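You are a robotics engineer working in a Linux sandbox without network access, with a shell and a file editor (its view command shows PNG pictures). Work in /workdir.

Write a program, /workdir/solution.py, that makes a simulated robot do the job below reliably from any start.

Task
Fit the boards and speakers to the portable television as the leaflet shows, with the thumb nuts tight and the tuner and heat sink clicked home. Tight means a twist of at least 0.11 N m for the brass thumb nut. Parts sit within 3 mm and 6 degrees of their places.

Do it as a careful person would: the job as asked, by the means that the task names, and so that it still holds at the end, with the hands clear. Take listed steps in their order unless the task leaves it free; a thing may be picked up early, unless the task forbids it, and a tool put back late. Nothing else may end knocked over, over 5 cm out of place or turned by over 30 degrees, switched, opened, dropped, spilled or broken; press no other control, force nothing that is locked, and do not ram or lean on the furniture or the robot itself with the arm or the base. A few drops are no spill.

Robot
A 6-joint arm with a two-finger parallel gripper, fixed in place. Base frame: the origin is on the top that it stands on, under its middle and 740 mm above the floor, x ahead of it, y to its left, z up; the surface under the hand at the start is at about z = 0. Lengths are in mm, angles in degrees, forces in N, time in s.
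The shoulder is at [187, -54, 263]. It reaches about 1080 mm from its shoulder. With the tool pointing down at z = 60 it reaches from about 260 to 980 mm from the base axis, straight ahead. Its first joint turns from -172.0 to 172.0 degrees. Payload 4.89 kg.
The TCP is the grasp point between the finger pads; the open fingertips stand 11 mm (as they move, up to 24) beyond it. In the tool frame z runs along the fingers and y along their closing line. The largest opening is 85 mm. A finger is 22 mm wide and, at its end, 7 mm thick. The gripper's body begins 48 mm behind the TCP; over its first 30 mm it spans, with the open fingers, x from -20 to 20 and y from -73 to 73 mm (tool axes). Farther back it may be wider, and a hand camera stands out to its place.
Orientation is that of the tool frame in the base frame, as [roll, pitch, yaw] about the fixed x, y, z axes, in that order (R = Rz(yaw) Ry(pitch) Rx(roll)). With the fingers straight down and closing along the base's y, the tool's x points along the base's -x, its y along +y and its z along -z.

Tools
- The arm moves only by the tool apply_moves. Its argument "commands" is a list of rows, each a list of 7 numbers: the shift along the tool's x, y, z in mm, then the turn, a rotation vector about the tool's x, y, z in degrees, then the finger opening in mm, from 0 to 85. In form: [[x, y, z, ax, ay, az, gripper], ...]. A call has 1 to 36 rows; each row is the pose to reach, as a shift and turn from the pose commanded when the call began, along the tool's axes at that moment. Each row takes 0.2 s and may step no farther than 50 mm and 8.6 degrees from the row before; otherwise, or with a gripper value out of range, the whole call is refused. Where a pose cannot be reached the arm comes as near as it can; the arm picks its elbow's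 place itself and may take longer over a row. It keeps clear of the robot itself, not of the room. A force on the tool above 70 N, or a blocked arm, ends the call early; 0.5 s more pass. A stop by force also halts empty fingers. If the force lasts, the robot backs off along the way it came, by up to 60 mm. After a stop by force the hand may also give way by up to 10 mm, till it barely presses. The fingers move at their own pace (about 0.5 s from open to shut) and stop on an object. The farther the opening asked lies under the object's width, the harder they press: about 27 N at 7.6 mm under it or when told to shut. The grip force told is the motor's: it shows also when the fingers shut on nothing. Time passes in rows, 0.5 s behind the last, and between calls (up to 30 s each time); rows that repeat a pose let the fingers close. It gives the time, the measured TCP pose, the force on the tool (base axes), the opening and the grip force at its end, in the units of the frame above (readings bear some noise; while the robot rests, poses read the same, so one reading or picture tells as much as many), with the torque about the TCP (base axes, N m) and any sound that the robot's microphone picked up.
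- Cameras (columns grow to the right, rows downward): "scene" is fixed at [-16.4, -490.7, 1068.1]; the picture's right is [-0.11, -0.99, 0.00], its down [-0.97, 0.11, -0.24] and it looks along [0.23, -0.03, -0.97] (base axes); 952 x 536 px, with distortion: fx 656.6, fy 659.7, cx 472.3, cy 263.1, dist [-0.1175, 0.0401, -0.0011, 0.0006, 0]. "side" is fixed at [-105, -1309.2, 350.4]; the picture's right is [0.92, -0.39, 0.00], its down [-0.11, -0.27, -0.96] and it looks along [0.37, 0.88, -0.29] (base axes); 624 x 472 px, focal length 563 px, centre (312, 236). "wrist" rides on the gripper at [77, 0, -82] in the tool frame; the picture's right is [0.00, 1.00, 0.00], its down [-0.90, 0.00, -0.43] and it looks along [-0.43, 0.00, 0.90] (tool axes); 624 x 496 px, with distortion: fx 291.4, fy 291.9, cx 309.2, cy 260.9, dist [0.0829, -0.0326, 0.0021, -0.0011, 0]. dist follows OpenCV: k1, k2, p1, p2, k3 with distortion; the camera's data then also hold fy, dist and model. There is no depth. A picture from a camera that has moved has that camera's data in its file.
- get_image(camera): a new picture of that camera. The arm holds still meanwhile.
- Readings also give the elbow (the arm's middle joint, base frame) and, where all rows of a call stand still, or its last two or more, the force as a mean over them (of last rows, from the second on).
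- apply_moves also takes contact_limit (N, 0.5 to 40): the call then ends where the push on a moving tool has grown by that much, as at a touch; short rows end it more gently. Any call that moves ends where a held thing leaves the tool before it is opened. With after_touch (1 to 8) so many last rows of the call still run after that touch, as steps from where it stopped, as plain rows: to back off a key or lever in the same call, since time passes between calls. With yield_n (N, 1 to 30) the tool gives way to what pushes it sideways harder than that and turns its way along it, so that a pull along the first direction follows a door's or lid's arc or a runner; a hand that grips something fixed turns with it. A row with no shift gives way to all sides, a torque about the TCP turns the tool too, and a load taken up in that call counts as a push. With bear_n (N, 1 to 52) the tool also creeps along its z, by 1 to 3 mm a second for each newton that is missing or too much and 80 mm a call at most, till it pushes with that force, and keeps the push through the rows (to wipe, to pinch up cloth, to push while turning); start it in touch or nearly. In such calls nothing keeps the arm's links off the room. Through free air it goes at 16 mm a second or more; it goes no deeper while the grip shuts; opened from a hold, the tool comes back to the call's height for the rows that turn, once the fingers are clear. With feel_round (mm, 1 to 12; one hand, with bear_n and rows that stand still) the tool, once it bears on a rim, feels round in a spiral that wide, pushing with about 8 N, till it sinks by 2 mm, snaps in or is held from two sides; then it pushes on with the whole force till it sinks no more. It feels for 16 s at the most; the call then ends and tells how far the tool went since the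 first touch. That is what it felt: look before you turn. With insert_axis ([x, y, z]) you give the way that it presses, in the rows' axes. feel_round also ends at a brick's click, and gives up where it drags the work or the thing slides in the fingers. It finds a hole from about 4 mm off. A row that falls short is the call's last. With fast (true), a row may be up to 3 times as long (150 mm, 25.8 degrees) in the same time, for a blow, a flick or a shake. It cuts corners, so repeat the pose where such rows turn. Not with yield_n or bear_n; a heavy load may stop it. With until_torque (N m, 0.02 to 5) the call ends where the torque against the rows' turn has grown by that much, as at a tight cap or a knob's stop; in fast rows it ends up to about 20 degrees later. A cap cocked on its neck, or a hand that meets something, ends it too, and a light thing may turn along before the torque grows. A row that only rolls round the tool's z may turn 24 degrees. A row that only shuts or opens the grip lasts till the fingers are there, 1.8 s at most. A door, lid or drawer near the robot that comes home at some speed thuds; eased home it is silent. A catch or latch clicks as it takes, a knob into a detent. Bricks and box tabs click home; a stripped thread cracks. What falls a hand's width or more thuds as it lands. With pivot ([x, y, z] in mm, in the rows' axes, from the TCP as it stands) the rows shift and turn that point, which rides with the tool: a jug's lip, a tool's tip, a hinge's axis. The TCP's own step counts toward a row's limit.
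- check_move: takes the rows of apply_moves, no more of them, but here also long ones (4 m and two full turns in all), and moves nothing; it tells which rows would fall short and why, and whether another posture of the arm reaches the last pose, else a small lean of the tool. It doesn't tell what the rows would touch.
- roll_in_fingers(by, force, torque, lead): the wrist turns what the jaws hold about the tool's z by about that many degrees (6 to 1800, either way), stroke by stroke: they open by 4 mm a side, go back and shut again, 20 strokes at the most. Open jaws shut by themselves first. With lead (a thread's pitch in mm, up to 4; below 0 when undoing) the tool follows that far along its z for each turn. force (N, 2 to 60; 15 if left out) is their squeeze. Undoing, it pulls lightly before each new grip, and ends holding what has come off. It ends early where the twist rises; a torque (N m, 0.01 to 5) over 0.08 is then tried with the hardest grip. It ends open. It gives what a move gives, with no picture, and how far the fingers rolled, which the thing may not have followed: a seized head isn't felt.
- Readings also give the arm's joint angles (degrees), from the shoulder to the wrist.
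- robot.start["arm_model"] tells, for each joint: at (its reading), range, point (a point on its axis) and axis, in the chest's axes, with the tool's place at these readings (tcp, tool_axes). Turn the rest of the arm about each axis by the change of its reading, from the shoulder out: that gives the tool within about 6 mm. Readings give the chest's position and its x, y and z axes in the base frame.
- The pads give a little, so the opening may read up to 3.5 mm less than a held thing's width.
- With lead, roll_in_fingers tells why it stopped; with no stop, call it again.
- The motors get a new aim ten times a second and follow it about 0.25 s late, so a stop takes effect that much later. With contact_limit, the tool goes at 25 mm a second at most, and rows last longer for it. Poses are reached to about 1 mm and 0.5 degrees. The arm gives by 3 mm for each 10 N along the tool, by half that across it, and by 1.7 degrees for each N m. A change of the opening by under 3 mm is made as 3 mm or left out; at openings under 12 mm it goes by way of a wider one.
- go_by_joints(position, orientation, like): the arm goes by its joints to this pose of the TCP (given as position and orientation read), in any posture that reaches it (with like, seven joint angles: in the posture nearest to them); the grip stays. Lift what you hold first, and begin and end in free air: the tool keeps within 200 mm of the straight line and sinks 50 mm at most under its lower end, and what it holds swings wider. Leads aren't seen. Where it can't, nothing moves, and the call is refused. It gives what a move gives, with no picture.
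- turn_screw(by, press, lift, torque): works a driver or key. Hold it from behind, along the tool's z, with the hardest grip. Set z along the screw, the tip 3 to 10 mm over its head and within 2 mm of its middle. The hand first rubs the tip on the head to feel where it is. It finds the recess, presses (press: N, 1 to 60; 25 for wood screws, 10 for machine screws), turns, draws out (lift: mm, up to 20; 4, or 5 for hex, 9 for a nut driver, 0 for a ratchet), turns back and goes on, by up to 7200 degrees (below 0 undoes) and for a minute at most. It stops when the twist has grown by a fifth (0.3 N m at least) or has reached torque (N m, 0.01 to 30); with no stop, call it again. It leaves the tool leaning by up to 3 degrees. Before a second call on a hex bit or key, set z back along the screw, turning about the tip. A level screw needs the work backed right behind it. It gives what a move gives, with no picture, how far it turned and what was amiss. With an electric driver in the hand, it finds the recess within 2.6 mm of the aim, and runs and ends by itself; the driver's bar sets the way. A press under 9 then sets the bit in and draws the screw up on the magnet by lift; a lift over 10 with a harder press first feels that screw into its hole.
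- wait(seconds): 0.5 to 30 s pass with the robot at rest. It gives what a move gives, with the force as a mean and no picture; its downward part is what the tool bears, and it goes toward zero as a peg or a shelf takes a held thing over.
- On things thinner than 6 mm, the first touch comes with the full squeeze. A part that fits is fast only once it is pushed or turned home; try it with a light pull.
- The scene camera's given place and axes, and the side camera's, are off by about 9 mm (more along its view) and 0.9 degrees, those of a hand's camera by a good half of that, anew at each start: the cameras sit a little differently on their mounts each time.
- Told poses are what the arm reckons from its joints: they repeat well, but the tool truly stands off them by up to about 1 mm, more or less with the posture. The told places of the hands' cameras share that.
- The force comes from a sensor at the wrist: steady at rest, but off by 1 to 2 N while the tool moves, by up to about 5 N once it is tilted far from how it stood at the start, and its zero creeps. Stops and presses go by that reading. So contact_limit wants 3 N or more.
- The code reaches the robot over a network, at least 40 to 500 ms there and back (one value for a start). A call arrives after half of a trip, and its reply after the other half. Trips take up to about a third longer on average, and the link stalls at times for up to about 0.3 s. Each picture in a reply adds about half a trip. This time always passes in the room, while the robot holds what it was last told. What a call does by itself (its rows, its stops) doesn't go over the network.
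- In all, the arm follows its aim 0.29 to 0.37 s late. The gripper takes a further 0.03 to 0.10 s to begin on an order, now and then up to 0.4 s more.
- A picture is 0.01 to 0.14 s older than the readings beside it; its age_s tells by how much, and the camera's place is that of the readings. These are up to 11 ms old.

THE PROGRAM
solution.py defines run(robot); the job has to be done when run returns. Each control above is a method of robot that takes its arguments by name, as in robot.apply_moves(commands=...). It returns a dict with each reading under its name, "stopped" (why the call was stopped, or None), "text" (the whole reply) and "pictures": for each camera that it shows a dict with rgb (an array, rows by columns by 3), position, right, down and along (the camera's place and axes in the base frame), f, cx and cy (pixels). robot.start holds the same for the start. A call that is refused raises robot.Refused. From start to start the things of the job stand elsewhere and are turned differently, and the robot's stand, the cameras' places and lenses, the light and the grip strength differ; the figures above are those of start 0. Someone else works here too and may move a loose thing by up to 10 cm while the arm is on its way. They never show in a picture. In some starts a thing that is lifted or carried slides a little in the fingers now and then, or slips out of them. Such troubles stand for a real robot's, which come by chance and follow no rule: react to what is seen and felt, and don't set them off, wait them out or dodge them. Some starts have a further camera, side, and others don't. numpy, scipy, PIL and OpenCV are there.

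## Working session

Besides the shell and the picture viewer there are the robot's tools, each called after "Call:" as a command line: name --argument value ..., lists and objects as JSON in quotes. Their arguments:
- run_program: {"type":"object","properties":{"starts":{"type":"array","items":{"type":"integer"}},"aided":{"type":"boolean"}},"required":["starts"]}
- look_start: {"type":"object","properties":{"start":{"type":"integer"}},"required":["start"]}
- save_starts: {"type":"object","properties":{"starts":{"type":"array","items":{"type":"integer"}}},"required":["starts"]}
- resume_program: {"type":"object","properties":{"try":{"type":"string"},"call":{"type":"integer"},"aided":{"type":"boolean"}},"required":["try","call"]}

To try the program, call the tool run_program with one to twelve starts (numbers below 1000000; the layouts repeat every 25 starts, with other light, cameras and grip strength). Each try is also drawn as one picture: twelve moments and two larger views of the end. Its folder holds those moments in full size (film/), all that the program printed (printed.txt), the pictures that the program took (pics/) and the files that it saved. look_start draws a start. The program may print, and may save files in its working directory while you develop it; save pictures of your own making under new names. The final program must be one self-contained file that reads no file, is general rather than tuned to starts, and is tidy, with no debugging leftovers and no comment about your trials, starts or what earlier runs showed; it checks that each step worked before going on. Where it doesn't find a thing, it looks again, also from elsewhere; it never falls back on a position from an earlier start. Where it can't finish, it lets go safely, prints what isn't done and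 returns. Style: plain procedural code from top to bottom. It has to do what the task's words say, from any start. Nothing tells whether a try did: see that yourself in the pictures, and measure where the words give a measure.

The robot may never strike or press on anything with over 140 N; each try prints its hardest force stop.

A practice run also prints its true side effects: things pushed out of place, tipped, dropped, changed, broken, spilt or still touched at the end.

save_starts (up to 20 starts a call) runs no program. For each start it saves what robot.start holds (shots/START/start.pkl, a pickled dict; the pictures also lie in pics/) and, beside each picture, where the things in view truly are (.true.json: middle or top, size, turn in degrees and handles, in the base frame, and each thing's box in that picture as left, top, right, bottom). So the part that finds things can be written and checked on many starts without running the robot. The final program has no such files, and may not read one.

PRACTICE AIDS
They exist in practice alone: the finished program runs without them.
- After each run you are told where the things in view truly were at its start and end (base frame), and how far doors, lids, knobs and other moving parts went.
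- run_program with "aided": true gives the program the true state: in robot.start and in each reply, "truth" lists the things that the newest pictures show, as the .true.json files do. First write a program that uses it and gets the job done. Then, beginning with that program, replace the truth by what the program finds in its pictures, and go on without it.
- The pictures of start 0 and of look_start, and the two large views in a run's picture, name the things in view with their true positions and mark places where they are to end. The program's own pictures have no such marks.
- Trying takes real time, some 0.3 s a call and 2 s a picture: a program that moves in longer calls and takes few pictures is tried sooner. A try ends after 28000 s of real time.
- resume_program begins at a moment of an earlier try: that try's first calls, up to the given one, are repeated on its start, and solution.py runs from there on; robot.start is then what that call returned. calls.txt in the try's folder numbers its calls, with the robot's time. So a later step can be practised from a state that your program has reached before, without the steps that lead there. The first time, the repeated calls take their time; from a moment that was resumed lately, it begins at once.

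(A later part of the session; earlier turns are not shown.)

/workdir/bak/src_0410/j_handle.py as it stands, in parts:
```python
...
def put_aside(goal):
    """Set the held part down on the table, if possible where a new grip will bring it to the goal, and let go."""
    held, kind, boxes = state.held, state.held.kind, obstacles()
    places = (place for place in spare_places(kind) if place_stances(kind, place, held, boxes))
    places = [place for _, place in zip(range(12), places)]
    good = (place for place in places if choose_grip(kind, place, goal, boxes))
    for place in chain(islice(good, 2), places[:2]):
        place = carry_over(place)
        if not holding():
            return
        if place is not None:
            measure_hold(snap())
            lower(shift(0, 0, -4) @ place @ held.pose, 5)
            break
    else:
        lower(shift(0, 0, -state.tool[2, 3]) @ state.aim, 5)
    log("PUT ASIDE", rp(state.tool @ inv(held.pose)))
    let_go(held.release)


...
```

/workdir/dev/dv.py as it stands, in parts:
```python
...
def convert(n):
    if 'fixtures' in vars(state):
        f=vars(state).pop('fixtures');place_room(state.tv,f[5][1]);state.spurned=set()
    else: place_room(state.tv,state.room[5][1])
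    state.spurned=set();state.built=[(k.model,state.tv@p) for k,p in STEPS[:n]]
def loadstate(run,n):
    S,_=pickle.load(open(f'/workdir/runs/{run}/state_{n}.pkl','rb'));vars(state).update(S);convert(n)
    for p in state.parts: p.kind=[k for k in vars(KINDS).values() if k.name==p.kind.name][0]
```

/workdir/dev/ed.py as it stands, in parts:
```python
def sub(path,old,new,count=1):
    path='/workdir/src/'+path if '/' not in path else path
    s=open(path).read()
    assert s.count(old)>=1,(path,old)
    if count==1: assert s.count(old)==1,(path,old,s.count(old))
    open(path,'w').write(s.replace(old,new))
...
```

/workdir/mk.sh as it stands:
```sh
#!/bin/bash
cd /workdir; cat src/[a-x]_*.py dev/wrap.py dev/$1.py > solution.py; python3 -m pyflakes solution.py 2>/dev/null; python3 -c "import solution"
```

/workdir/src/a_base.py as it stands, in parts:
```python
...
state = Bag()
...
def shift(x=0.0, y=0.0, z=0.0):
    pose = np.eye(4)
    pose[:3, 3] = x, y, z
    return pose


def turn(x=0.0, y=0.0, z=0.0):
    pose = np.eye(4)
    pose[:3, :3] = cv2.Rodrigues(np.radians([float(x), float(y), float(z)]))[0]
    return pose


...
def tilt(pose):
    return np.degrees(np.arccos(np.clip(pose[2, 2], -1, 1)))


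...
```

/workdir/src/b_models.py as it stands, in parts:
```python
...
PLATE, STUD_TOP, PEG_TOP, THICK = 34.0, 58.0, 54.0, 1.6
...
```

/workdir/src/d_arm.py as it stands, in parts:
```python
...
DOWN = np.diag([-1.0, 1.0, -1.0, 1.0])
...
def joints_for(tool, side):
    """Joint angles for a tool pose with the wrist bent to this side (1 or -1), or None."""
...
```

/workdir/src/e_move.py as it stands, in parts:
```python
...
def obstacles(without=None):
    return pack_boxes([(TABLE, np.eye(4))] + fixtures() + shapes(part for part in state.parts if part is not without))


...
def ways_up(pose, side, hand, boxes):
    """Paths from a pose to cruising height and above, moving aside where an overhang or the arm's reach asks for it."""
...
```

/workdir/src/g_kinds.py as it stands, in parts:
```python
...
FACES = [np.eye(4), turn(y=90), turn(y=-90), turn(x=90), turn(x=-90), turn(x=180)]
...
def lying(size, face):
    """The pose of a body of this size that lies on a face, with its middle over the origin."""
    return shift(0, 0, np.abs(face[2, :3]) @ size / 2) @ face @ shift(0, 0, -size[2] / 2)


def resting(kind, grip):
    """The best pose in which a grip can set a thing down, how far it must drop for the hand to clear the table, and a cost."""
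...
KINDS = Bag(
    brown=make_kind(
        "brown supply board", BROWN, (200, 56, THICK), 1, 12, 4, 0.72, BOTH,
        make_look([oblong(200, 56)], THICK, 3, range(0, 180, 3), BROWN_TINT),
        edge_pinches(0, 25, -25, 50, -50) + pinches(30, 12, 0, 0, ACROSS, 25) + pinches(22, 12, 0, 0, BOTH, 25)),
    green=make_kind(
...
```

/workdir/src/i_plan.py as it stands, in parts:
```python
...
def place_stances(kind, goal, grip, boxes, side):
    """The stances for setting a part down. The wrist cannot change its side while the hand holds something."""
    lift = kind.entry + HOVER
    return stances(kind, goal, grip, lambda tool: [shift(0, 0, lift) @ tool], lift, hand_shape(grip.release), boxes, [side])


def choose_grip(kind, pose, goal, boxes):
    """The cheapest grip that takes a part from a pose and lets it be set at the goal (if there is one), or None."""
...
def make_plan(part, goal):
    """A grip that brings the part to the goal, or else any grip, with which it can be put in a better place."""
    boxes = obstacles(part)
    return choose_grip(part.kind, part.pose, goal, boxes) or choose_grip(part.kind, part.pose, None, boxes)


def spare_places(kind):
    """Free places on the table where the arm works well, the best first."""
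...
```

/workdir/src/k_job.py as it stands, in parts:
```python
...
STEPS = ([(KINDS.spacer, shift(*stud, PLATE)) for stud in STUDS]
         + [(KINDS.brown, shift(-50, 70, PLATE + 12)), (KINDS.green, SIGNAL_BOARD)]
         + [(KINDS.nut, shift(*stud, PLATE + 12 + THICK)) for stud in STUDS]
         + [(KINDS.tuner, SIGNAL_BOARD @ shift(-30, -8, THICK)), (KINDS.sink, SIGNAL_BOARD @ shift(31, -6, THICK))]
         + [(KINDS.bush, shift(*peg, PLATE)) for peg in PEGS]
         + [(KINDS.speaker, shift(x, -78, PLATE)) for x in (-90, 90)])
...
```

```bash
cd /workdir && cat src/j_handle.py src/k_job.py
```

```text
# ---------------------------------------------------------------- searching

BENCH_SPOTS = [(-370, 150), (-370, -80), (0, -240), (330, -200), (330, 130)]
MORE_SPOTS = [(0, 140), (200, 140), (-200, 140), (330, 260), (-370, 290), (450, -40), (280, -40), (450, -260), (200, -260),
              (-200, -260), (-450, -240), (-480, 30)]


def survey(spots, distance):
    """Look at spots of the bench, the nearest first. Yields each view."""
    points = [carry(state.tv, (x, y, 0)) for x, y in spots]
    while points:
        points.sort(key=lambda point: norm(point[:2] - state.tool[:2, 3]))
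        view = look_at(points.pop(0), distance)
        if view:
            take_stock(view)
            log("survey", {n: len(loose(k)) for n, k in vars(KINDS).items() if loose(k)})
            yield view


def watch_tv():
    """Picture the television as it is now, so that a part that falls on it later will stand out."""
    view = look_at(carry(state.tv, (0, -10, PLATE)), 370)
    state.tv_views = [view] if view else []


def search(kind, due):
    """Look for a missing part, from where it was last known outward. Returns whether it, or a sign of it, was found."""
    view, leads = look_at(state.last_known[:3, 3] * [1, 1, 0], 280), []
    if view:
        take_stock(view)
    lookouts = [(view, []) for view in state.tv_views] + [(view, [(TV_SPACE, state.tv)]) for view in state.lookouts]
    for before, screens in sorted(lookouts, key=lambda lookout: apart(lookout[0].eye, state.last_known)):
        if len(loose(kind)) >= due or any(lead.score > 0.25 for lead in leads):
            break
        if travel(before.tool, before.side, before.grip):
            view = snap()
            take_stock(view)
            leads += [lead for lead in suspects(kind, view, before, screens) if lead.score > 0.1 and untried(lead)]
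            log("search", kind.name, len(loose(kind)), due, before.call, [(round(float(p.score), 2), middle(p).round().tolist()) for p in leads])
    if all(lead.score <= 0.25 for lead in leads) and len(loose(kind)) < due:
        any(len(loose(kind)) >= due for _ in survey(MORE_SPOTS, 280))
    if len(loose(kind)) < due and leads:
        state.parts.append(max(leads, key=lambda lead: lead.score))
        state.tried.append(middle(state.parts[-1]))
        state.fumbled.add(kind.name)
    return len(loose(kind)) >= due or bool(leads)


def untried(lead):
    """Whether a suspect place is neither that of a known part nor one that has come to nothing."""
    reach = lead.kind.radius + 8
    return (all(norm(middle(part) - middle(lead)) > reach for part in loose(lead.kind))
            and sum(norm(point - middle(lead)) < reach for point in state.tried) < 2)


def forget(part):
    state.parts = [other for other in state.parts if other is not part]


def look_closely(part, goal):
    """Look at a part from close by; from two sides where it may have fallen over. Returns it, or None, and the views."""
    kind, point = part.kind, middle(part)
    if kind.name in state.fumbled:
        views = [look_at(point, 165 + kind.radius, None, 25)]
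        rolled = state.joints - [0, 0, 0, 0, 0, np.copysign(110, state.joints[5])]
        views.append(look_at(point, 165 + kind.radius, rolled, 25))
    else:
        plan = make_plan(part, goal)
        views = [look_at(part.pose[:3, 3], 190 + 0.7 * kind.radius, plan and plan.pick.joints)]
    views = [view for view in views if view]
    if not views:
        part.trouble += 1
        return None, views
    for view in views:
        take_stock(view)
    if kind.name in state.fumbled:
        forget(part)
        found, score = settle_stray(part, views)
        if score > (0.35 if kind.snaps else 0.2) and not is_built(found):
            state.parts = [other for other in state.parts if not overlap(other, found)] + [found]
            return found, views
    near = [other for other in loose(kind) if norm(middle(other) - point) < 25]
    if not near: log("NOT SEEN", kind.name)
    return min(near, key=lambda other: norm(middle(other) - point), default=None), views


def is_built(part):
    """Whether a sighting is only one of the parts that are fitted already."""
    return any(model is part.kind.model and apart(pose, part.pose) < part.kind.radius for model, pose in state.built)


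# ---------------------------------------------------------------- picking up

def holding():
    return state.held is not None and state.held.shut + 4.5 < state.reply["opening"] < state.held.width + 4.5


def creep(goal, limit, step=2.0):
    """Go straight to a tool pose till the push reaches the limit. Returns how far above it the tool stopped."""
    start = state.aim
    if not follow(line(start, goal, step) + [goal], contact_limit=limit):
        way = goal[:3, 3] - start[:3, 3]
        state.aim = blend(start, goal, np.clip((state.tool[:3, 3] - start[:3, 3]) @ way / (way @ way + 1e-9), 0, 1))
    log("creep", state.tool[:3, 3] - goal[:3, 3], state.reply["contact_force"], (state.reply["stopped"] or "")[:30], state.reply.get("heard"))
    return state.tool[2, 3] - goal[2, 3]


def comes_free(pull):
    """Try the held part with a light pull. Returns whether it came along."""
    return creep(shift(0, 0, LIFT) @ state.aim, pull, 4) > -2.5


def lower_till_borne():
    creep(shift(0, 0, -state.tool[2, 3]) @ state.aim, 5, 5)


def let_go(opening):
    """Open the fingers and draw them up and away."""
    set_fingers(min(opening, 85))
    state.held = None
    clear = shift(0, 0, 12) @ state.aim @ shift(0, 0, -12)
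    follow(line(state.aim, clear, 12) + line(clear, shift(0, 0, 33) @ clear, 25))


def pick_up(part, views, goal):
    """Check that the part is still there, grip it and check the grip. Returns whether it is held."""
    kind, plan = part.kind, make_plan(part, goal)
    if not plan or not travel(plan.pick.away, plan.pick.side, plan.grip.opening):
        log("NO WAY" if plan else "NO PLAN", kind.name, rp(part.pose))
        state.spurned.add(plan and id(plan.grip))
        part.trouble += 1
        if part.trouble > 2:
            forget(part)
        return False
    log("look", kind.name, rp(part.pose), part.support, "grip", plan.grip.cost, plan.grip.width, "cost", plan.cost, plan.pick.side)
    forget(part)
    view, others, usual = snap(), fixtures() + shapes(state.parts), min(kind.clear, part.support)
    slack = kind.slack / 2 if kind.board or tilt(part.pose) < 1 else np.array([1, 1, 1, 2, 2, 2 * (not kind.ring)])
    pose, support = fit(kind.model, part.pose @ plan.pick.spin, [view], slack, others=others)
    log("hover", rp(pose), support)
    if support < 0.75 * usual or apart(pose, part.pose) > 4:
        log("MOVED")
        return False
    pose = fit(kind.model, pose, [view, *views], slack + [0, 0, 1, 0, 0, 0], (2, 1.5), others)[0]
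    tool = pose @ plan.grip.pose
    back = to_row(inv(plan.pick.pose) @ plan.pick.away)[:3]
    if go_straight(tool @ shift(*30 * back / norm(back)), 25) and creep(tool, 6, 5) < 4:
        set_fingers(plan.grip.shut)
        seen, support = fit(kind.model, pose, [snap()], slack * [0.8, 0.8, 0.2, 0.2, 0.4, 0.8], others=others)
        log("grip", state.reply["opening"], state.reply["finger_force"], state.reply["contact_force"], to_row(inv(pose) @ seen), support)
        state.held = Bag(**{**vars(plan.grip), "kind": kind, "pose": inv(seen) @ state.tool, "origin": seen})
        if holding() and support > 0.4 * usual and comes_free(12):
            return True
    log("MISSED")
    state.fumbled.add(kind.name)
    state.spurned.add(id(plan.grip))
    let_go(plan.grip.opening)
    return False


# ---------------------------------------------------------------- setting parts in place

def measure_hold(view):
    """Find how the held part sits in the fingers now: it may have slid down, or swung round if it is held off its middle."""
    held, kind = state.held, state.held.kind
    pose, tips = state.tool @ inv(held.pose), state.tool @ shift(0, 0, finger_length(held.width))
    frame = shift(*carry(tips, -5 * UP)) @ turn(z=heading(tips @ turn(z=90)))
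    depth = min(carry(pose, kind.model.points)[:, 2].max() - lowest(state.tool, hand_shape(held.width)), HOVER)
    swings = range(-12, 13, 2) if abs(carry(inv(frame) @ pose, kind.size * UP / 2)[1]) > 15 else [0]
    slid = [frame @ shift(0, 0, -drop) @ turn(x=angle) @ inv(frame) @ pose for drop in np.arange(0, max(depth, 2)) for angle in swings]
    starts = [pose] + [guess for _, guess in scan(kind.plain, slid, [view], 0, 0.6)[:3]]
    fits = [fit(kind.model, start, [view], [0.4, 0.5, 0.8, 1, 0.5, 0.5 * (not kind.ring)], frame=frame)[0] for start in starts]
    now, score = best_of((guess, match(kind.plain, guess, [view]) + 0.04 * (guess is fits[0])) for guess in fits)
    log("hand", to_row(inv(frame) @ now @ inv(pose) @ frame), score, "SLID" * (now is not fits[0]), state.reply["opening"])
    held.pose = inv(now) @ state.tool


def aim_at(goal, view, in_front):
    """The goal as this view of the television has it."""
    others = [(model, pose) for model, pose in fixtures() if model is not TV] + [in_front]
    tv, support = fit(TV, state.tv, [view], [1, 1, 1, 0.1, 0.1, 0.15], (3, 2, 1.5), others, goal)
    log("tv", to_row(inv(goal) @ tv @ inv(state.tv) @ goal), support)
    return tv @ inv(state.tv) @ goal if support > 0.4 else goal


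def carry_over(goal):
    """Bring the held part over a goal. Returns the goal turned as the part will come down on it, or None."""
    kind = state.held.kind
    options = place_stances(kind, goal, state.held, obstacles(), state.side)
    for stance in sorted(options, key=lambda stance: stance.cost + effort(stance.joints, state.joints))[:3]:
        if holding() and travel(stance.away, stance.side):
            return goal @ stance.spin
    log("CARRY FAILED", len(options), state.reply["stopped"], state.reply["opening"], rp(state.tool))
    return None


def feel_in():
    """Feel round for the hole with the held part, pressing straight down."""
    down = (-UP @ state.aim[:3, :3]).tolist()
    note(state.robot.apply_moves(commands=rows_for([state.aim] * 3), bear_n=8, feel_round=4, insert_axis=down))
    log("felt", state.tool[:3, 3] - state.aim[:3, 3], state.reply["contact_force"], state.reply["stopped"])
    state.aim = state.tool


def set_on(goal):
    """Carry the held part over its goal, slide it on and let go. Returns its pose, or None."""
    held, kind = state.held, state.held.kind
    goal = carry_over(goal)
    for _ in range(2 * (goal is not None)):
        view = snap()
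        measure_hold(view)
        tool = aim_at(goal, view, (kind.model, state.tool @ inv(held.pose))) @ held.pose
        go_straight(shift(0, 0, kind.entry + 3) @ tool, 6)
        for push in (5, 12) if kind.ring else (5,):
            if holding() and state.tool[2, 3] - tool[2, 3] > kind.seat:
                creep(shift(0, 0, -4) @ tool, push)
        if holding() and state.tool[2, 3] - tool[2, 3] > kind.seat:
            log("BLOCKED", state.tool[2, 3] - tool[2, 3])
            feel_in()
        if not holding():
            break
        if state.tool[2, 3] - tool[2, 3] < kind.seat:
            pose = state.tool @ inv(held.pose)
            let_go(held.release)
            return pose
        go_straight(shift(0, 0, kind.entry + HOVER + tool[2, 3] - state.aim[2, 3]) @ state.aim, 6)
    return None


def put_aside(goal):
    """Set the held part down on the table, if possible where a new grip will bring it to the goal, and let go."""
    held, kind, boxes = state.held, state.held.kind, obstacles()
    rest, drop, _ = resting(kind, held)
    places = (shift(0, 0, drop) @ place @ rest for place in spare_places(kind))
    places = list(islice((place for place in places if place_stances(kind, place, held, boxes, state.side)), 24))
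    good = (place for place in places if tilt(rest) < 1 and choose_grip(kind, shift(0, 0, -drop) @ place, goal, boxes))
    for place in chain(islice(good, 2), places[::8], [held.origin]):
        place = carry_over(place)
        if not holding():
            return
        if place is not None:
            measure_hold(snap())
            creep(shift(0, 0, -2) @ place @ held.pose, 5)
            break
    else:
        lower_till_borne()
    pose = shift(0, 0, 2 - drop) @ state.tool @ inv(held.pose)
    log("PUT ASIDE", rp(pose), drop)
    if holding():
        state.parts.append(Bag(kind=kind, pose=pose, support=0, trouble=0))
    let_go(held.release)


def tighten(place):
    """Run the nut at this place down with the wrist and tighten it. Returns whether the twist was reached."""
    boxes, hand = obstacles(), hand_shape(30)
    options = []
    for side in (1, -1):
        tools = [shift(*place[:3, 3]) @ spin @ KINDS.nut.grips[0].pose for spin in KINDS.nut.spins]
        joints = [joints_for(tool, side) for tool in tools]
        free = {round(j[5]): clearance(j, hand, boxes, 3) > 2 for j in joints if j is not None}
        for tool, j in zip(tools, joints):
            if j is not None and free[round(j[5])]:
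                room = min([abs(roll - j[5]) for roll in free if not free[roll]] + [172 - abs(j[5]), 125])
                options.append((effort(j, state.joints) - room / 3, len(options), tool, side))
    for _, _, tool, side in sorted(options)[:3]:
        if travel(shift(0, 0, 20) @ tool, side, 28) and creep(tool, 6, 5) < 2:
            break
    else:
        return False
    for _ in range(3):
        note(state.robot.roll_in_fingers(by=1440, force=15, torque=0.15, lead=0.8))
        state.aim, state.grip = state.tool, 28
        log("rolled", state.reply.get("fingers rolled"), state.reply["stopped"], state.reply.get("heard"), state.tool[2, 3] - tool[2, 3], state.joints[5])
        tight = "torque" in (state.reply["stopped"] or "")
        if tight:
            break
    let_go(28)
    return tight


def click_home(kind, place):
    """Push on the middle of a part with the shut fingertips. Returns whether it was heard to snap in."""
    boxes, options = obstacles(), []
    for grip in pinches(0, kind.size[2], yaws=range(0, 360, 30), leans=(12,)):
        found = stances(kind, place, grip, lambda tool: [shift(0, 0, HOVER) @ tool], HOVER, hand_shape(0), boxes)
        options += [(grip.cost + stance.cost + effort(stance.joints, state.joints), stance) for stance in found]
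    for _, stance in sorted(options, key=lambda option: option[0])[:3]:
        if travel(stance.away, stance.side, 0):
            for push in (26, 38):
                if "snap" not in state.sounds:
                    creep(stance.pose, 4)
                    creep(shift(0, 0, -20) @ stance.pose, push, 0.6)
                    go_straight(stance.away)
            break
    return "snap" in state.sounds


def off_goal(kind, pose, goal):
    """How far the farthest edge of a part lies from where it belongs."""
    points = kind.model.points
    return min(norm(carry(pose, points) - carry(goal @ spin, points), axis=1).max() for spin in kind.spins)


def seated(kind, goal):
    """Whether a picture shows the part at its goal."""
    view = snap()
    goal = aim_at(goal, view, (kind.model, goal))
    poses = [fit(kind.model, shift(0, 0, z) @ goal, [view], [0.4, 0.4, 2, 1, 1, 0.5], others=fixtures())[0] for z in (0, 3)]
    pose, score = best_of((pose, match(kind.plain, pose, [view])) for pose in poses)
    log("seat", to_row(inv(goal) @ pose), score, off_goal(kind, pose, goal))
    return score > 0.1 and off_goal(kind, shift(0, 0, max(goal[2, 3] - pose[2, 3], 0)) @ pose, goal) < 2.7


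def bring(part, views, goal):
    """Pick a part up and set it on its goal. Returns its pose there, or None."""
    if not pick_up(part, views, goal):
        return None
    pose = set_on(goal) if state.held.firm else None
    if pose is None:
        if holding():
            put_aside(goal)
        else: log("SLIP", rp(state.tool))
        state.held, state.last_known = None, state.tool
        state.fumbled.add(part.kind.name)
    return pose


def fit_part(kind, goal, due):
    """Fetch one of the parts of this kind that are still due and fit it at the goal. Returns whether that worked."""
    state.tried, state.spurned, vain = [], set(), 0
    for _ in range(16):
        if len(loose(kind)) < due and vain < 2 and not search(kind, due):
            state.tried, vain = [], vain + 1
        if not loose(kind):
            continue
        part = min(loose(kind), key=lambda part: 1000 * part.trouble + apart(part.pose, goal))
        if part.support:
            state.last_known = part.pose
        part, views = look_closely(part, goal)
        if part is None:
            continue
        state.sounds.clear()
        there = not kind.snaps and off_goal(kind, part.pose, goal) < (8 if kind is KINDS.nut else 3.5)
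        pose = part.pose if there else bring(part, views, goal)
        if pose is None:
            continue
        forget(part)
        if kind is KINDS.nut:
            done = tighten(pose) and seated(kind, goal)
        else:
            done = click_home(kind, pose) if kind.snaps else there or seated(kind, goal)
        if done:
            state.built.append((kind.model, goal))
            return True
        log("NOT SEATED")
        state.parts.append(Bag(kind=kind, pose=goal, support=0, trouble=-1))
        state.last_known = goal
        state.fumbled.add(kind.name)
    return False


# ---------------------------------------------------------------- the job

SIGNAL_BOARD = shift(50, -2, PLATE + 12)
STEPS = ([(KINDS.spacer, shift(*stud, PLATE)) for stud in STUDS]
         + [(KINDS.brown, shift(-50, 70, PLATE + 12)), (KINDS.green, SIGNAL_BOARD)]
         + [(KINDS.nut, shift(*stud, PLATE + 12 + THICK)) for stud in STUDS]
         + [(KINDS.tuner, SIGNAL_BOARD @ shift(-30, -8, THICK)), (KINDS.sink, SIGNAL_BOARD @ shift(31, -6, THICK))]
         + [(KINDS.bush, shift(*peg, PLATE)) for peg in PEGS]
         + [(KINDS.speaker, shift(x, -78, PLATE)) for x in (-90, 90)])


def get_bearings():
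    """Find the television, the leaflet and the parts. Returns whether the television was found."""
    if not any(find_tv() and calibrate() for _ in range(2)):
        return False
    find_leaflet()
    state.lookouts = list(survey(BENCH_SPOTS, 380))
    return True


def run(robot):
    begin(robot)
    left = list(STEPS)
    try:
        if get_bearings():
            watch_tv()
            while left:
                kind, place = left[0]
                if not fit_part(kind, state.tv @ place, sum(other is kind for other, _ in left)):
                    break
                left.pop(0)
                if kind.board:
                    state.lookouts = list(survey(BENCH_SPOTS, 380))
                watch_tv()
        else:
            print("The television was not found.")
    except robot.Refused as refusal:
        print("The robot refused a call:", refusal)
        if holding():
            lower_till_borne()
            let_go(state.held.release)
    print("Not fitted: " + ", ".join(kind.name for kind, _ in left) if left else "All parts are fitted.")
```

```bash
cd /workdir && cat dev/wrap.py dev/m9.py dev/v3.py dev/mc.py dev/dv.py dev/ed.py dev/rs.tmpl
```

```text
import pickle, time, os
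np.set_printoptions(suppress=True, linewidth=220, precision=2)
def rp(p): return np.r_[p[:3,3],heading(p),tilt(p)]
def log(*a): print(f"[{CALLS[0]} {state.reply['t']:.0f}]",*[round(float(x),2) if isinstance(x,(float,np.floating)) else x for x in a],file=open('log.txt','a'))
CALLS=[0];TRUTH={}
class Counted:
    def __init__(s,r): s.r=r;s.start=r.start;s.Refused=r.Refused
    def __getattr__(s,n):
        def f(**k):
            CALLS[0]+=1
            try: r=getattr(s.r,n)(**k)
            except s.Refused as e: CALLS[0]-=1;log('REFUSED',n,str(e)[:300],k if n=='go_by_joints' else '',state.joints);raise
            if n=='get_image' and r.get('truth') is not None: TRUTH[CALLS[0]]=r['truth']
            if isinstance(r,dict) and n!='check_move' and ('heard' in r['text'] or 'leant' in r['text'] or r.get('stopped') and not k.get('contact_limit')): log('  !',n,r.get('stopped'),r.get('heard'),'LEANT'*('leant' in r['text']),np.round(r['position']))
            return r
        return f
def thin(v): return Bag(**{**vars(v),'rgb':np.round(v.rgb).astype(np.uint8),'log':None,'grain':None})
def thick(v): v.rgb=v.rgb.astype(np.float32);v.log=np.log(v.rgb+10);return v
def keep(tag):
    d={k:v for k,v in vars(state).items() if k not in('robot','reply')}
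    for k in('lookouts','tv_views'): d[k]=[thin(v) for v in d.get(k,[])]
    if tag not in(0,5,6): d['lookouts']=None
    pickle.dump((d,CALLS[0]),open(f'state_{tag}.pkl','wb'));log('KEPT',tag)
def restore(robot,path):
    d,CALLS[0]=pickle.load(open(path,'rb'));vars(state).update(d);state.robot=robot;note(robot.start)
    state.lookouts=[thick(v) for v in pickle.load(open(os.path.dirname(path)+'/state_%d.pkl'%max(k for k in(0,5,6) if k<=int(path.split('_')[-1][:-4])),'rb'))[0]['lookouts']];state.tv_views=[thick(v) for v in state.tv_views]
    if 'fixtures' in vars(state): place_room(state.tv,vars(state).pop('fixtures')[5][1])
    else: place_room(state.tv,state.room[5][1])
    state.built=[(k.model,state.tv@p) for k,p in STEPS[:int(path.split('_')[-1][:-4])]];state.last_known=state.tv;state.spurned=set();state.tried=[]
    for p in state.parts: p.kind=[k for k in vars(KINDS).values() if k.name==p.kind.name][0]

_snap=snap;VIEWS=[]
def snap():
    v=_snap();v.call=CALLS[0];VIEWS.append(dict(call=CALLS[0],told=v.told,tool=state.tool,opening=state.reply['opening'],mount=state.mount));return v
def dump():
    pickle.dump((VIEWS,{k:v for k,v in vars(state).items() if k in('tv','mount','white','room')}),open('views.pkl','wb'));pickle.dump(TRUTH,open('truth.pkl','wb'))
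_run=run;_fit_part=fit_part
def fit_part(*a):
    keep(len(state.built));return _fit_part(*a)
def run(robot):
    try: _run(Counted(robot))
    except Exception:
        import traceback;t=traceback.format_exc();log(t);print('CRASH',t.splitlines()[-1])
    finally: dump()
from dv import *
import time
_d=detour;N=[0]
def detour(*a):
    N[0]+=1;t=time.time();r=_d(*a);print(f' detour {time.time()-t:.1f}s rows {r and len(r)}',end=';');return r
for run in sys.argv[1:]:
    loadstate(run,0);t0=time.time();tool=state.tv@shift(0,0,200)@DOWN@turn(z=1);side=1;state.joints=joints_for(tool,1);print(run,end=' ')
    for n,(kind,place) in enumerate(STEPS):
        goal=state.tv@place
        if loose(kind):
            part=min(loose(kind),key=lambda p:apart(p.pose,goal));plan=make_plan(part,goal)
            if not plan: print('NOPLAN',n,end=' ');continue
            if plan.grip.cost>20: print(f'[{n} grip {plan.grip.cost:.0f}]',end=' ')
            if plan.pick.side!=side:
                side=plan.pick.side;tool=shift(60,0)@turn(z=-70)@shift(400,0,240)@DOWN@turn(z=1)
            hand=np.r_[hand_shape(50),hand_shape(plan.grip.opening)]
            if not find_route(tool,plan.pick.away,side,hand,obstacles()): print('NOWAY pick',n,end=' ')
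            forget(part);hand=np.r_[hand_shape(plan.grip.width),load_shape(kind.model,plan.grip.pose)];tool=plan.pick.pose
            if plan.place.side!=side:
                side=plan.place.side;tool=shift(60,0)@turn(z=-70)@shift(400,0,240)@DOWN@turn(z=1)
            g=shift(0,0,kind.entry+HOVER)@plan.place.pose
            if not find_route(tool,g,side,hand,obstacles()): print('NOWAY place',n,end=' ')
            tool=g;state.joints=plan.place.joints
        state.built.append((kind.model,goal))
    print(f'{time.time()-t0:.0f}s',flush=True)
# random tight places: can the part be looked at, gripped, and carried?
from dv import *
import dv,time
RUNS=['021_start275','023_start301','018_start227','023_start304','024_start330','024_start333','024_start334','024_start335','024_start336','023_start312','024_start338','017_start214']
seed,count=int(sys.argv[1]),int(sys.argv[2]);only=list(map(int,sys.argv[3:]))
def home(side): return shift(60,0)@turn(z=-70)@shift(400,0,240)@DOWN@turn(z=1 if side>0 else 179)
def travel(goal,side,opening=None):
    hand=np.r_[hand_shape(state.grip),hand_shape(opening or state.grip)]
    if state.held: hand=np.r_[hand,load_shape(state.held.kind.model,state.held.pose)]
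    start=state.tool
    if side!=state.side:
        if not ways_up(start,state.side,hand,obstacles()): return False
        start=home(side)
    if not find_route(start,goal,side,hand,obstacles()): return False
    state.tool=state.aim=goal;state.side=side;state.joints=joints_for(goal,side);state.grip=opening or state.grip;return True
dv.travel=travel;dv.snap=lambda:True
def case(n):
    r=np.random.default_rng(n);run=RUNS[n%len(RUNS)];name=['nut','tuner','sink','speaker','tuner','sink','nut'][r.integers(7)]
    step={'nut':6+r.integers(4),'tuner':10,'sink':11,'speaker':16+r.integers(2)}[name]
    loadstate(run,0);convert(step);kind=getattr(KINDS,name);state.parts=[];state.held=None
    while True:
        u=r.random()
        x,y=(r.uniform(225,340),r.uniform(150,265)) if u<.6 else (r.uniform(200,465),r.uniform(-30,150)) if u<.85 else (r.uniform(-150,200),r.uniform(135,150))
        if name=='speaker' and u>.85: x,y=r.uniform(-450,-250),r.uniform(100,265)
        pose=state.tv@shift(x,y)@turn(z=r.uniform(0,360))
        if gap_to_boxes(place_balls(pose,load_shape(kind.model,np.eye(4))),pack_boxes(fixtures()),.3)>(7 if name=='nut' else 12) and norm(pose[:2,3]-SHOULDER[:2])>300: break
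    part=Bag(kind=kind,pose=pose,support=.8,trouble=0);state.parts=[part]
    state.tool=state.aim=home(1);state.side=1;state.joints=joints_for(state.tool,1);state.grip=30
    return run,part,state.tv@STEPS[step][1],f'{n} {run[4:]} {name} ({x:.0f},{y:.0f},{heading(inv(state.tv)@pose):.0f}) r{norm(pose[:2,3]-SHOULDER[:2]):.0f}'
if __name__=='__main__':
  for n in only or range(seed,seed+count):
    t0=time.time();run,part,goal,label=case(n);kind=part.kind;out=[]
    if not look_at(middle(part),165+kind.radius,None,25): out.append('NOLOOK1')
    plan=make_plan(part,goal)
    if not look_at(part.pose[:3,3],190+.7*kind.radius,plan and plan.pick.joints): out.append('NOLOOK2')
    if not plan: out.append('NOPLAN')
    else:
        if plan.place is plan.pick or norm(plan.place.pose[:3,3]-plan.pick.pose[:3,3])<30: out.append('aside')
        if not travel(plan.pick.away,plan.pick.side,plan.grip.opening): out.append('NOWAY')
        elif 'aside' not in out:
            forget(part);state.tool=shift(0,0,LIFT)@plan.pick.pose;state.grip=plan.grip.width;state.held=Bag(kind=kind,pose=plan.grip.pose)
            if not travel(shift(0,0,kind.entry+HOVER)@plan.place.pose,plan.place.side): out.append('NOCARRY')
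    print(label,*out,plan and f'{"" if plan.grip.firm else "skew "}g{plan.grip.cost:.0f} c{plan.cost:.0f}',f'{time.time()-t0:.0f}s',flush=True)
import sys,glob,json,pickle,os
sys.path.insert(0,'/workdir/dev')
exec(''.join(open(f).read() for f in sorted(glob.glob('/workdir/src/[a-x]_*.py'))))
np.set_printoptions(suppress=True,linewidth=200,precision=2)
def told(c):
    T=np.eye(4);T[:3,:3]=Rotation.from_matrix(np.array([c['right'],c['down'],c['along']]).T).as_matrix();T[:3,3]=c['position'];return T
def oldviews(run):
    X,_=pickle.load(open('/workdir/dev/cal0.pkl','rb'));vs=[]
    for o in pickle.load(open(f'/workdir/runs/{run}/out.pkl','rb')):
        v=make_view(o['c'],told(o['c'])@to_pose(X));v.raw=told(o['c']);v.r=o['r']
        T=np.eye(4);T[:3,:3]=Rotation.from_euler('xyz',o['r']['orientation'],degrees=True).as_matrix();T[:3,3]=o['r']['position'];v.screens=[(hand_model(o['r']['opening']),T)];vs.append(v)
    return vs
def show(view,items,zoom=3,pad=12,size=None,gain=1):
    pts=[edges_seen(m,p,view) for m,p in items];allp=np.concatenate([p[1] for p in pts])
    if not len(allp): return np.zeros((size or 50,size or 50,3),np.uint8)
    lo=allp.min(0)-pad;hi=allp.max(0)+pad
    if size: zoom=size/max(hi-lo);mid=(lo+hi)/2;lo=mid-size/zoom/2;dim=(size,size)
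    else: dim=tuple(((hi-lo)*zoom).astype(int))
    M=np.array([[zoom,0,-lo[0]*zoom],[0,zoom,-lo[1]*zoom]])
    im=cv2.warpAffine(np.clip(255*(view.rgb[:,:,::-1]/255)**(1/gain),0,255).astype(np.uint8),M,dim,flags=cv2.INTER_CUBIC)
    for q in allp: cv2.circle(im,tuple(np.round((q-lo)*zoom*16).astype(int)),16,(255,0,255),-1,cv2.LINE_AA,4)
    return im
def sheet(ims,cols,name='a'):
    h=max(i.shape[0] for i in ims);w=max(i.shape[1] for i in ims)
    out=np.zeros((h*((len(ims)+cols-1)//cols),w*cols,3),np.uint8)
    for k,i in enumerate(ims): out[k//cols*h:k//cols*h+i.shape[0],k%cols*w:k%cols*w+i.shape[1]]=i
    cv2.imwrite(f'/workdir/pics/{name}.png',out)
def rp(p): return np.r_[p[:3,3],heading(p),tilt(p)]
def measure_rect(views,pose,L,Wd,x,y,z,sign,kind=None,zs=0.01):
    kind=kind or oblong;v=np.array([L,Wd,x,y,z],float)
    for reach in (4,3,2,1.5,1.5):
        m=make_model([mark(kind(*v[:4]),v[4],sign)],1.5);A=[];b=[]
        for view in views:
            s,px,n=edges_seen(m,pose,view)
            if not len(s): continue
            o,c=find_edges(view,px,n,m.sign[s],reach);P=m.points[s];J=[]
            for d in (np.c_[(P[:,0]-v[2])/v[0],0*P[:,:2]],np.c_[0*P[:,0],(P[:,1]-v[3])/v[1],0*P[:,0]],[1,0,0],[0,1,0],[0,0,1]):
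                J.append(((project(view,carry(pose,P+.01*np.array(d)))-px)*n).sum(1)/.01)
            w=np.sqrt(c/(1+(o/reach*2)**2)**2);A.append(np.transpose(J)*w[:,None]);b.append(o*w)
        if not A: return None
        A=np.concatenate(A);b=np.concatenate(b);v+=np.linalg.solve(A.T@A+np.diag([.01,.01,.01,.01,1/zs**2]),A.T@b)
    return v
log=print
class Lazy:
    def __init__(s,run):
        s.d=glob.glob(f'/workdir/runs/{run}')[0];V,S=pickle.load(open(s.d+'/views.pkl','rb'));vars(state).update(S);convert(0);state.parts=[];state.held=None;s.S=S
        s.V={o['call']:o for o in V}
        fs=sorted((f for f in glob.glob(s.d+'/pics/*_wrist.png') if not f.endswith('/000_wrist.png')),key=lambda f:int(os.path.basename(f).split('_')[0]))
        if len(fs)!=len(V): print('pics',len(fs),len(V))
        s.F=dict(zip(s.V,fs))
    def __contains__(s,c): return c in s.F
    def __getitem__(s,call):
        f,o=s.F[call],s.V[call];c=json.load(open(f[:-3]+'json'));c['rgb']=cv2.imread(f)[:,:,::-1]
        v=make_view(c,o['told']@s.S['mount'],[(hand_model(o['opening']),o['tool'])]);v.told=o['told'];v.tool=o['tool'];v.call=call;v.file=f;return v
def loadrun(run):
    L=Lazy(run);return [L[c] for c in L.F]
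NAMES={'white spacer':'spacer','blue bush':'bush','brass thumb nut':'nut','brown supply board':'brown','green signal board':'green','silver tuner':'tuner','black heat sink':'sink','slim speaker':'speaker'}
def truth(start):
    out=[]
    for f in glob.glob(f'/workdir/shots/{start%25}/pics/*.true.json'):
        for t in json.load(open(f))['things']:
            if t['name'] in NAMES and not any(o[0]==NAMES[t['name']] and norm(np.subtract(o[1],t['centre']))<3 for o in out): out.append((NAMES[t['name']],np.array(t['centre']),t['yaw'],t.get('tilt',0)))
    return out
def convert(n):
    if 'fixtures' in vars(state):
        f=vars(state).pop('fixtures');place_room(state.tv,f[5][1]);state.spurned=set()
    else: place_room(state.tv,state.room[5][1])
    state.spurned=set();state.built=[(k.model,state.tv@p) for k,p in STEPS[:n]]
def loadstate(run,n):
    S,_=pickle.load(open(f'/workdir/runs/{run}/state_{n}.pkl','rb'));vars(state).update(S);convert(n)
    for p in state.parts: p.kind=[k for k in vars(KINDS).values() if k.name==p.kind.name][0]
def sub(path,old,new,count=1):
    path='/workdir/src/'+path if '/' not in path else path
    s=open(path).read()
    assert s.count(old)>=1,(path,old)
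    if count==1: assert s.count(old)==1,(path,old,s.count(old))
    open(path,'w').write(s.replace(old,new))
def cut(path,start,end,new):
    path='/workdir/src/'+path if '/' not in path else path
    s=open(path).read();a=s.index(start);b=s.index(end,a) if end else len(s)
    open(path,'w').write(s[:a]+new+s[b:])
def run(robot):
    robot=Counted(robot);restore(robot,'/workdir/runs/@RUN@/state_@N@.pkl');state.aim=state.tool
    try:
        left=STEPS[@N@:]
        for k in range(@N@,@LAST@+1):
            kind,place=left[0];keep(k)
            if not fit_part(kind,state.tv@place,sum(o is kind for o,_ in left)): print('FAILED',k);break
            left=left[1:]
            if kind.board: state.lookouts=list(survey(BENCH_SPOTS,380))
            watch_tv()
        @EXTRA@
    except Exception:
        import traceback;t=traceback.format_exc();log(t);print('CRASH',t.splitlines()[-1])
    finally: dump()
```

```bash
cd /workdir && cp -r src bak/src_0900 && ./mk.sh m9 && cd dev && (timeout 560 python3 v3.py 023_start312 024_start338 > /tmp/v3a.txt 2>&1 & timeout 560 python3 v3.py 023_start305 018_start229 > /tmp/v3b.txt 2>&1; wait; cat /tmp/v3a.txt /tmp/v3b.txt)
```

```text
023_start312 [4 grip 21] [5 grip 66] [10 grip 31] [16 grip 50] 18s
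024_start338 [5 grip 40] [10 grip 20] 24s
023_start305 [4 grip 20] [5 grip 40] [16 grip 41] 33s
018_start229 [1 grip 20] [4 grip 20] [5 grip 21] [14 grip 20] [16 grip 41] 40s
```

View /workdir/start0/pics/000_scene.png

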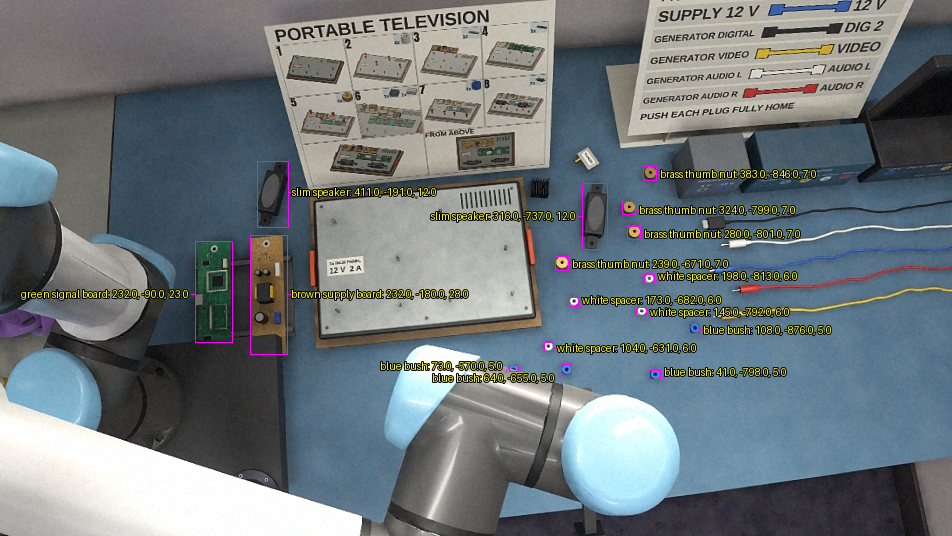

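```bash
cd /workdir/dev && python3 - <<'E'
from ed import *
sub('/workdir/dev/mc.py',"        if not ways_up(start,state.side,hand,obstacles()): return False","        if state.held or not ways_up(start,state.side,hand,obstacles()): return False")
E
cat > rq.py <<'E'
# rescue plans for fallen parts, on the table and on the television
from dv import *
import time
run=sys.argv[1]
for name,step in (('tuner',10),('nut',6),('speaker',16),('sink',11),('bush',12),('spacer',0),('green',5),('brown',4)):
    kind=getattr(KINDS,name)
    for where in ((270,-90,0),(-60,-45,PLATE)):
        out=[];t0=time.time()
        for f,face in enumerate(FACES):
            if kind.board and f not in (0,5): continue
            loadstate(run,0);convert(step);state.parts=[];state.held=None;state.joints=joints_for(state.tv@shift(0,0,200)@DOWN@turn(z=1),1)
            if kind.board and where[2]: where=(-60,-42,PLATE+3)
            pose=state.tv@shift(*where)@turn(z=37*f+10 if not (kind.board or name=='speaker') else 3)@lying(kind.size,face)
            if kind.board and not where[2]: pose=state.tv@shift(290,-90,0)@turn(z=70)@lying(kind.size,face)
            if kind.board and f==5: pose=shift(0,0,14)@pose
            part=Bag(kind=kind,pose=pose,support=.8,trouble=0);state.parts=[part];goal=state.tv@STEPS[step][1]
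            chainn=[]
            for hop in range(4):
                plan=make_plan(part,goal)
                if not plan: chainn.append('NOPLAN');break
                if plan.place is not plan.pick: chainn.append(f'go{plan.grip.cost:.0f}');break
                rest,drop,c=resting(kind,plan.grip);chainn.append(f'aside(t{tilt(rest):.0f},d{drop:.0f})')
                held=plan.grip;boxes=obstacles(part);state.parts=[]
                places=(shift(0,0,drop)@p@rest for p in spare_places(kind))
                places=list(islice((p for p in places if place_stances(kind,p,held,boxes,plan.pick.side)),24))
                good=(p for p in places if tilt(rest)<1 and choose_grip(kind,shift(0,0,-drop)@p,goal,boxes))
                p=next(chain(islice(good,2),places[::8]),None)
                if p is None: chainn.append('NOPLACE');break
                part.pose=shift(0,0,-drop)@p;state.parts=[part]
            out.append(f'{f}:'+'>'.join(chainn))
        print(name,where,*out,f'{time.time()-t0:.0f}s',flush=True)
E
(timeout 570 python3 rq.py 024_start333 > /tmp/rq.txt 2>&1 & timeout 570 python3 mc.py 300 40 > /tmp/mc.txt 2>&1; wait; cat /tmp/rq.txt /tmp/mc.txt)
```

```text
tuner (270, -90, 0) 0:go0 1:aside(t0,d0)>go16 2:go38 3:go29 4:go29 5:aside(t90,d4)>go29 10s
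tuner (-60, -45, 34.0) 0:go10 1:aside(t0,d0)>go16 2:aside(t90,d0)>go40 3:aside(t0,d8)>go16 4:aside(t90,d0)>aside(t0,d0)>go0 5:aside(t90,d0)>aside(t90,d0)>aside(t90,d0)>aside(t90,d0) 50s
nut (270, -90, 0) 0:go0 1:go33 2:go33 3:NOPLAN 4:NOPLAN 5:aside(t90,d7)>go33 9s
nut (-60, -45, 34.0) 0:go0 1:go33 2:aside(t90,d1)>aside(t0,d7)>go0 3:NOPLAN 4:NOPLAN 5:aside(t90,d4)>aside(t90,d0)>aside(t90,d0)>go33 57s
speaker (270, -90, 0) 0:go0 1:aside(t0,d0)>go20 2:go33 3:go46 4:aside(t0,d0)>go0 5:aside(t90,d0)>go46 28s
speaker (-60, -45, 34.0) 0:go10 1:go44 2:aside(t0,d0)>go0 3:go46 4:aside(t0,d3)>go16 5:aside(t90,d0)>go46 30s
sink (270, -90, 0) 0:go0 1:go34 2:go28 3:go33 4:go24 5:aside(t90,d1)>go32 11s
sink (-60, -45, 34.0) 0:go10 1:go38 2:aside(t90,d0)>go30 3:aside(t0,d7)>go0 4:aside(t90,d0)>go20 5:aside(t90,d0)>go32 42s
bush (270, -90, 0) 0:go0 1:aside(t0,d11)>go16 2:aside(t0,d11)>go16 3:NOPLAN 4:NOPLAN 5:aside(t90,d9)>aside(t0,d11)>go16 58s
bush (-60, -45, 34.0) 0:go0 1:aside(t0,d11)>go16 2:aside(t90,d1)>aside(t0,d9)>go16 3:NOPLAN 4:NOPLAN 5:aside(t90,d7)>aside(t0,d11)>go16 76s
spacer (270, -90, 0) 0:go0 1:aside(t0,d10)>go16 2:aside(t0,d10)>go16 3:NOPLAN 4:NOPLAN 5:aside(t90,d10)>aside(t0,d10)>go16 50s
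spacer (-60, -45, 34.0) 0:go0 1:aside(t0,d10)>go16 2:aside(t90,d1)>aside(t0,d8)>go16 3:NOPLAN 4:NOPLAN 5:aside(t90,d10)>NOPLAN 50s
green (270, -90, 0) 0:go40 5:NOPLAN 1s
green (-60, -42, 37.0) 0:go50 5:NOPLAN 1s
brown (270, -90, 0) 0:go25 5:NOPLAN 1s
brown (-60, -42, 37.0) 0:go25 5:NOPLAN 1s
300 start275 nut (254,237,-61) r824 g29 c76 4s
301 start301 tuner (332,252,-96) r859 g16 c76 1s
302 start227 sink (388,124,-4) r866 g38 c74 1s
303 start304 sink (273,117,39) r649 g0 c4 0s
304 start330 sink (297,174,-75) r699 g0 c10 1s
305 start333 sink (288,159,-138) r815 g0 c7 0s
306 start334 sink (324,262,-54) r924 g16 c21 1s
307 start335 nut (439,12,43) r921 g0 c7 2s
308 start336 tuner (333,15,27) r397 g0 c4 0s
309 start312 tuner (260,264,74) r701 aside skew g71 c98 3s
310 start338 nut (381,16,89) r865 g0 c5 1s
311 start214 sink (386,-6,-74) r598 g0 c5 0s
312 start275 nut (295,259,-1) r871 NOPLAN None 16s
313 start301 sink (307,80,117) r745 g0 c6 0s
314 start227 speaker (351,-7,96) r782 g0 c7 0s
315 start304 tuner (310,264,-105) r763 g40 c66 2s
316 start330 nut (327,185,-74) r731 g10 c14 1s
317 start333 tuner (260,252,-88) r838 g42 c56 1s
318 start334 nut (304,182,-80) r865 g0 c4 1s
319 start335 nut (257,192,127) r829 g0 c5 1s
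320 start336 sink (299,191,70) r567 g21 c31 1s
321 start312 sink (308,214,-36) r632 g10 c18 1s
322 start338 nut (255,216,68) r841 g10 c17 2s
323 start214 sink (273,262,-15) r682 aside skew g55 c58 19s
324 start275 speaker (284,78,-164) r779 g0 c4 0s
325 start301 nut (369,5,36) r770 g0 c3 1s
326 start227 tuner (290,190,109) r814 g0 c8 0s
327 start304 sink (377,61,-22) r719 g0 c6 0s
328 start330 tuner (377,117,-128) r741 g0 c14 0s
329 start333 tuner (339,203,-104) r880 g10 c48 1s
330 start334 speaker (273,124,74) r809 g0 c5 0s
331 start335 nut (260,247,161) r862 g10 c15 0s
332 start336 sink (301,182,110) r558 g10 c20 0s
333 start312 sink (318,262,-137) r668 g15 c25 1s
334 start338 tuner (261,186,124) r830 g10 c19 1s
335 start214 nut (268,259,113) r677 g0 c7 1s
336 start275 sink (309,238,-132) r872 g15 c70 1s
337 start301 sink (335,154,101) r806 g0 c6 0s
338 start227 speaker (295,249,59) r852 g0 c7 0s
339 start304 nut (288,202,102) r708 g0 c3 1s
```

```bash
cd /workdir/dev && python3 - <<'E'
from ed import *
sub('j_handle.py',"if tilt(rest) < 1 and choose_grip(","if choose_grip(")
sub('/workdir/dev/rq.py',"if tilt(rest)<1 and choose_grip(","if choose_grip(")
sub('/workdir/dev/rq.py',"    kind=getattr(KINDS,name)\n","    kind=getattr(KINDS,name)\n    if sys.argv[2:] and name not in sys.argv[2:]: continue\n")
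sub('/workdir/dev/rq.py',"if kind.board and f not in (0,5): continue","if kind.board and f not in (0,5) or kind.ring and f in (3,4): continue")
E
(timeout 400 python3 rq.py 024_start333 tuner > /tmp/rq.txt 2>&1 & timeout 400 python3 rq.py 024_start333 nut > /tmp/rq2.txt 2>&1; wait; cat /tmp/rq.txt /tmp/rq2.txt)
```

```text
tuner (270, -90, 0) 0:go0 1:aside(t0,d0)>go16 2:go38 3:go29 4:go29 5:aside(t90,d4)>go29 10s
tuner (-60, -45, 34.0) 0:go10 1:aside(t0,d0)>go16 2:aside(t90,d0)>go40 3:aside(t0,d8)>go16 4:aside(t90,d0)>go29 5:aside(t90,d0)>go48 35s
nut (270, -90, 0) 0:go0 1:go33 2:go33 5:aside(t90,d7)>go33 8s
nut (-60, -45, 34.0) 0:go0 1:go33 2:aside(t90,d1)>go33 5:aside(t90,d4)>go33 54s
```

```bash
cd /workdir && ./mk.sh m9
```

```text
(no output)
```

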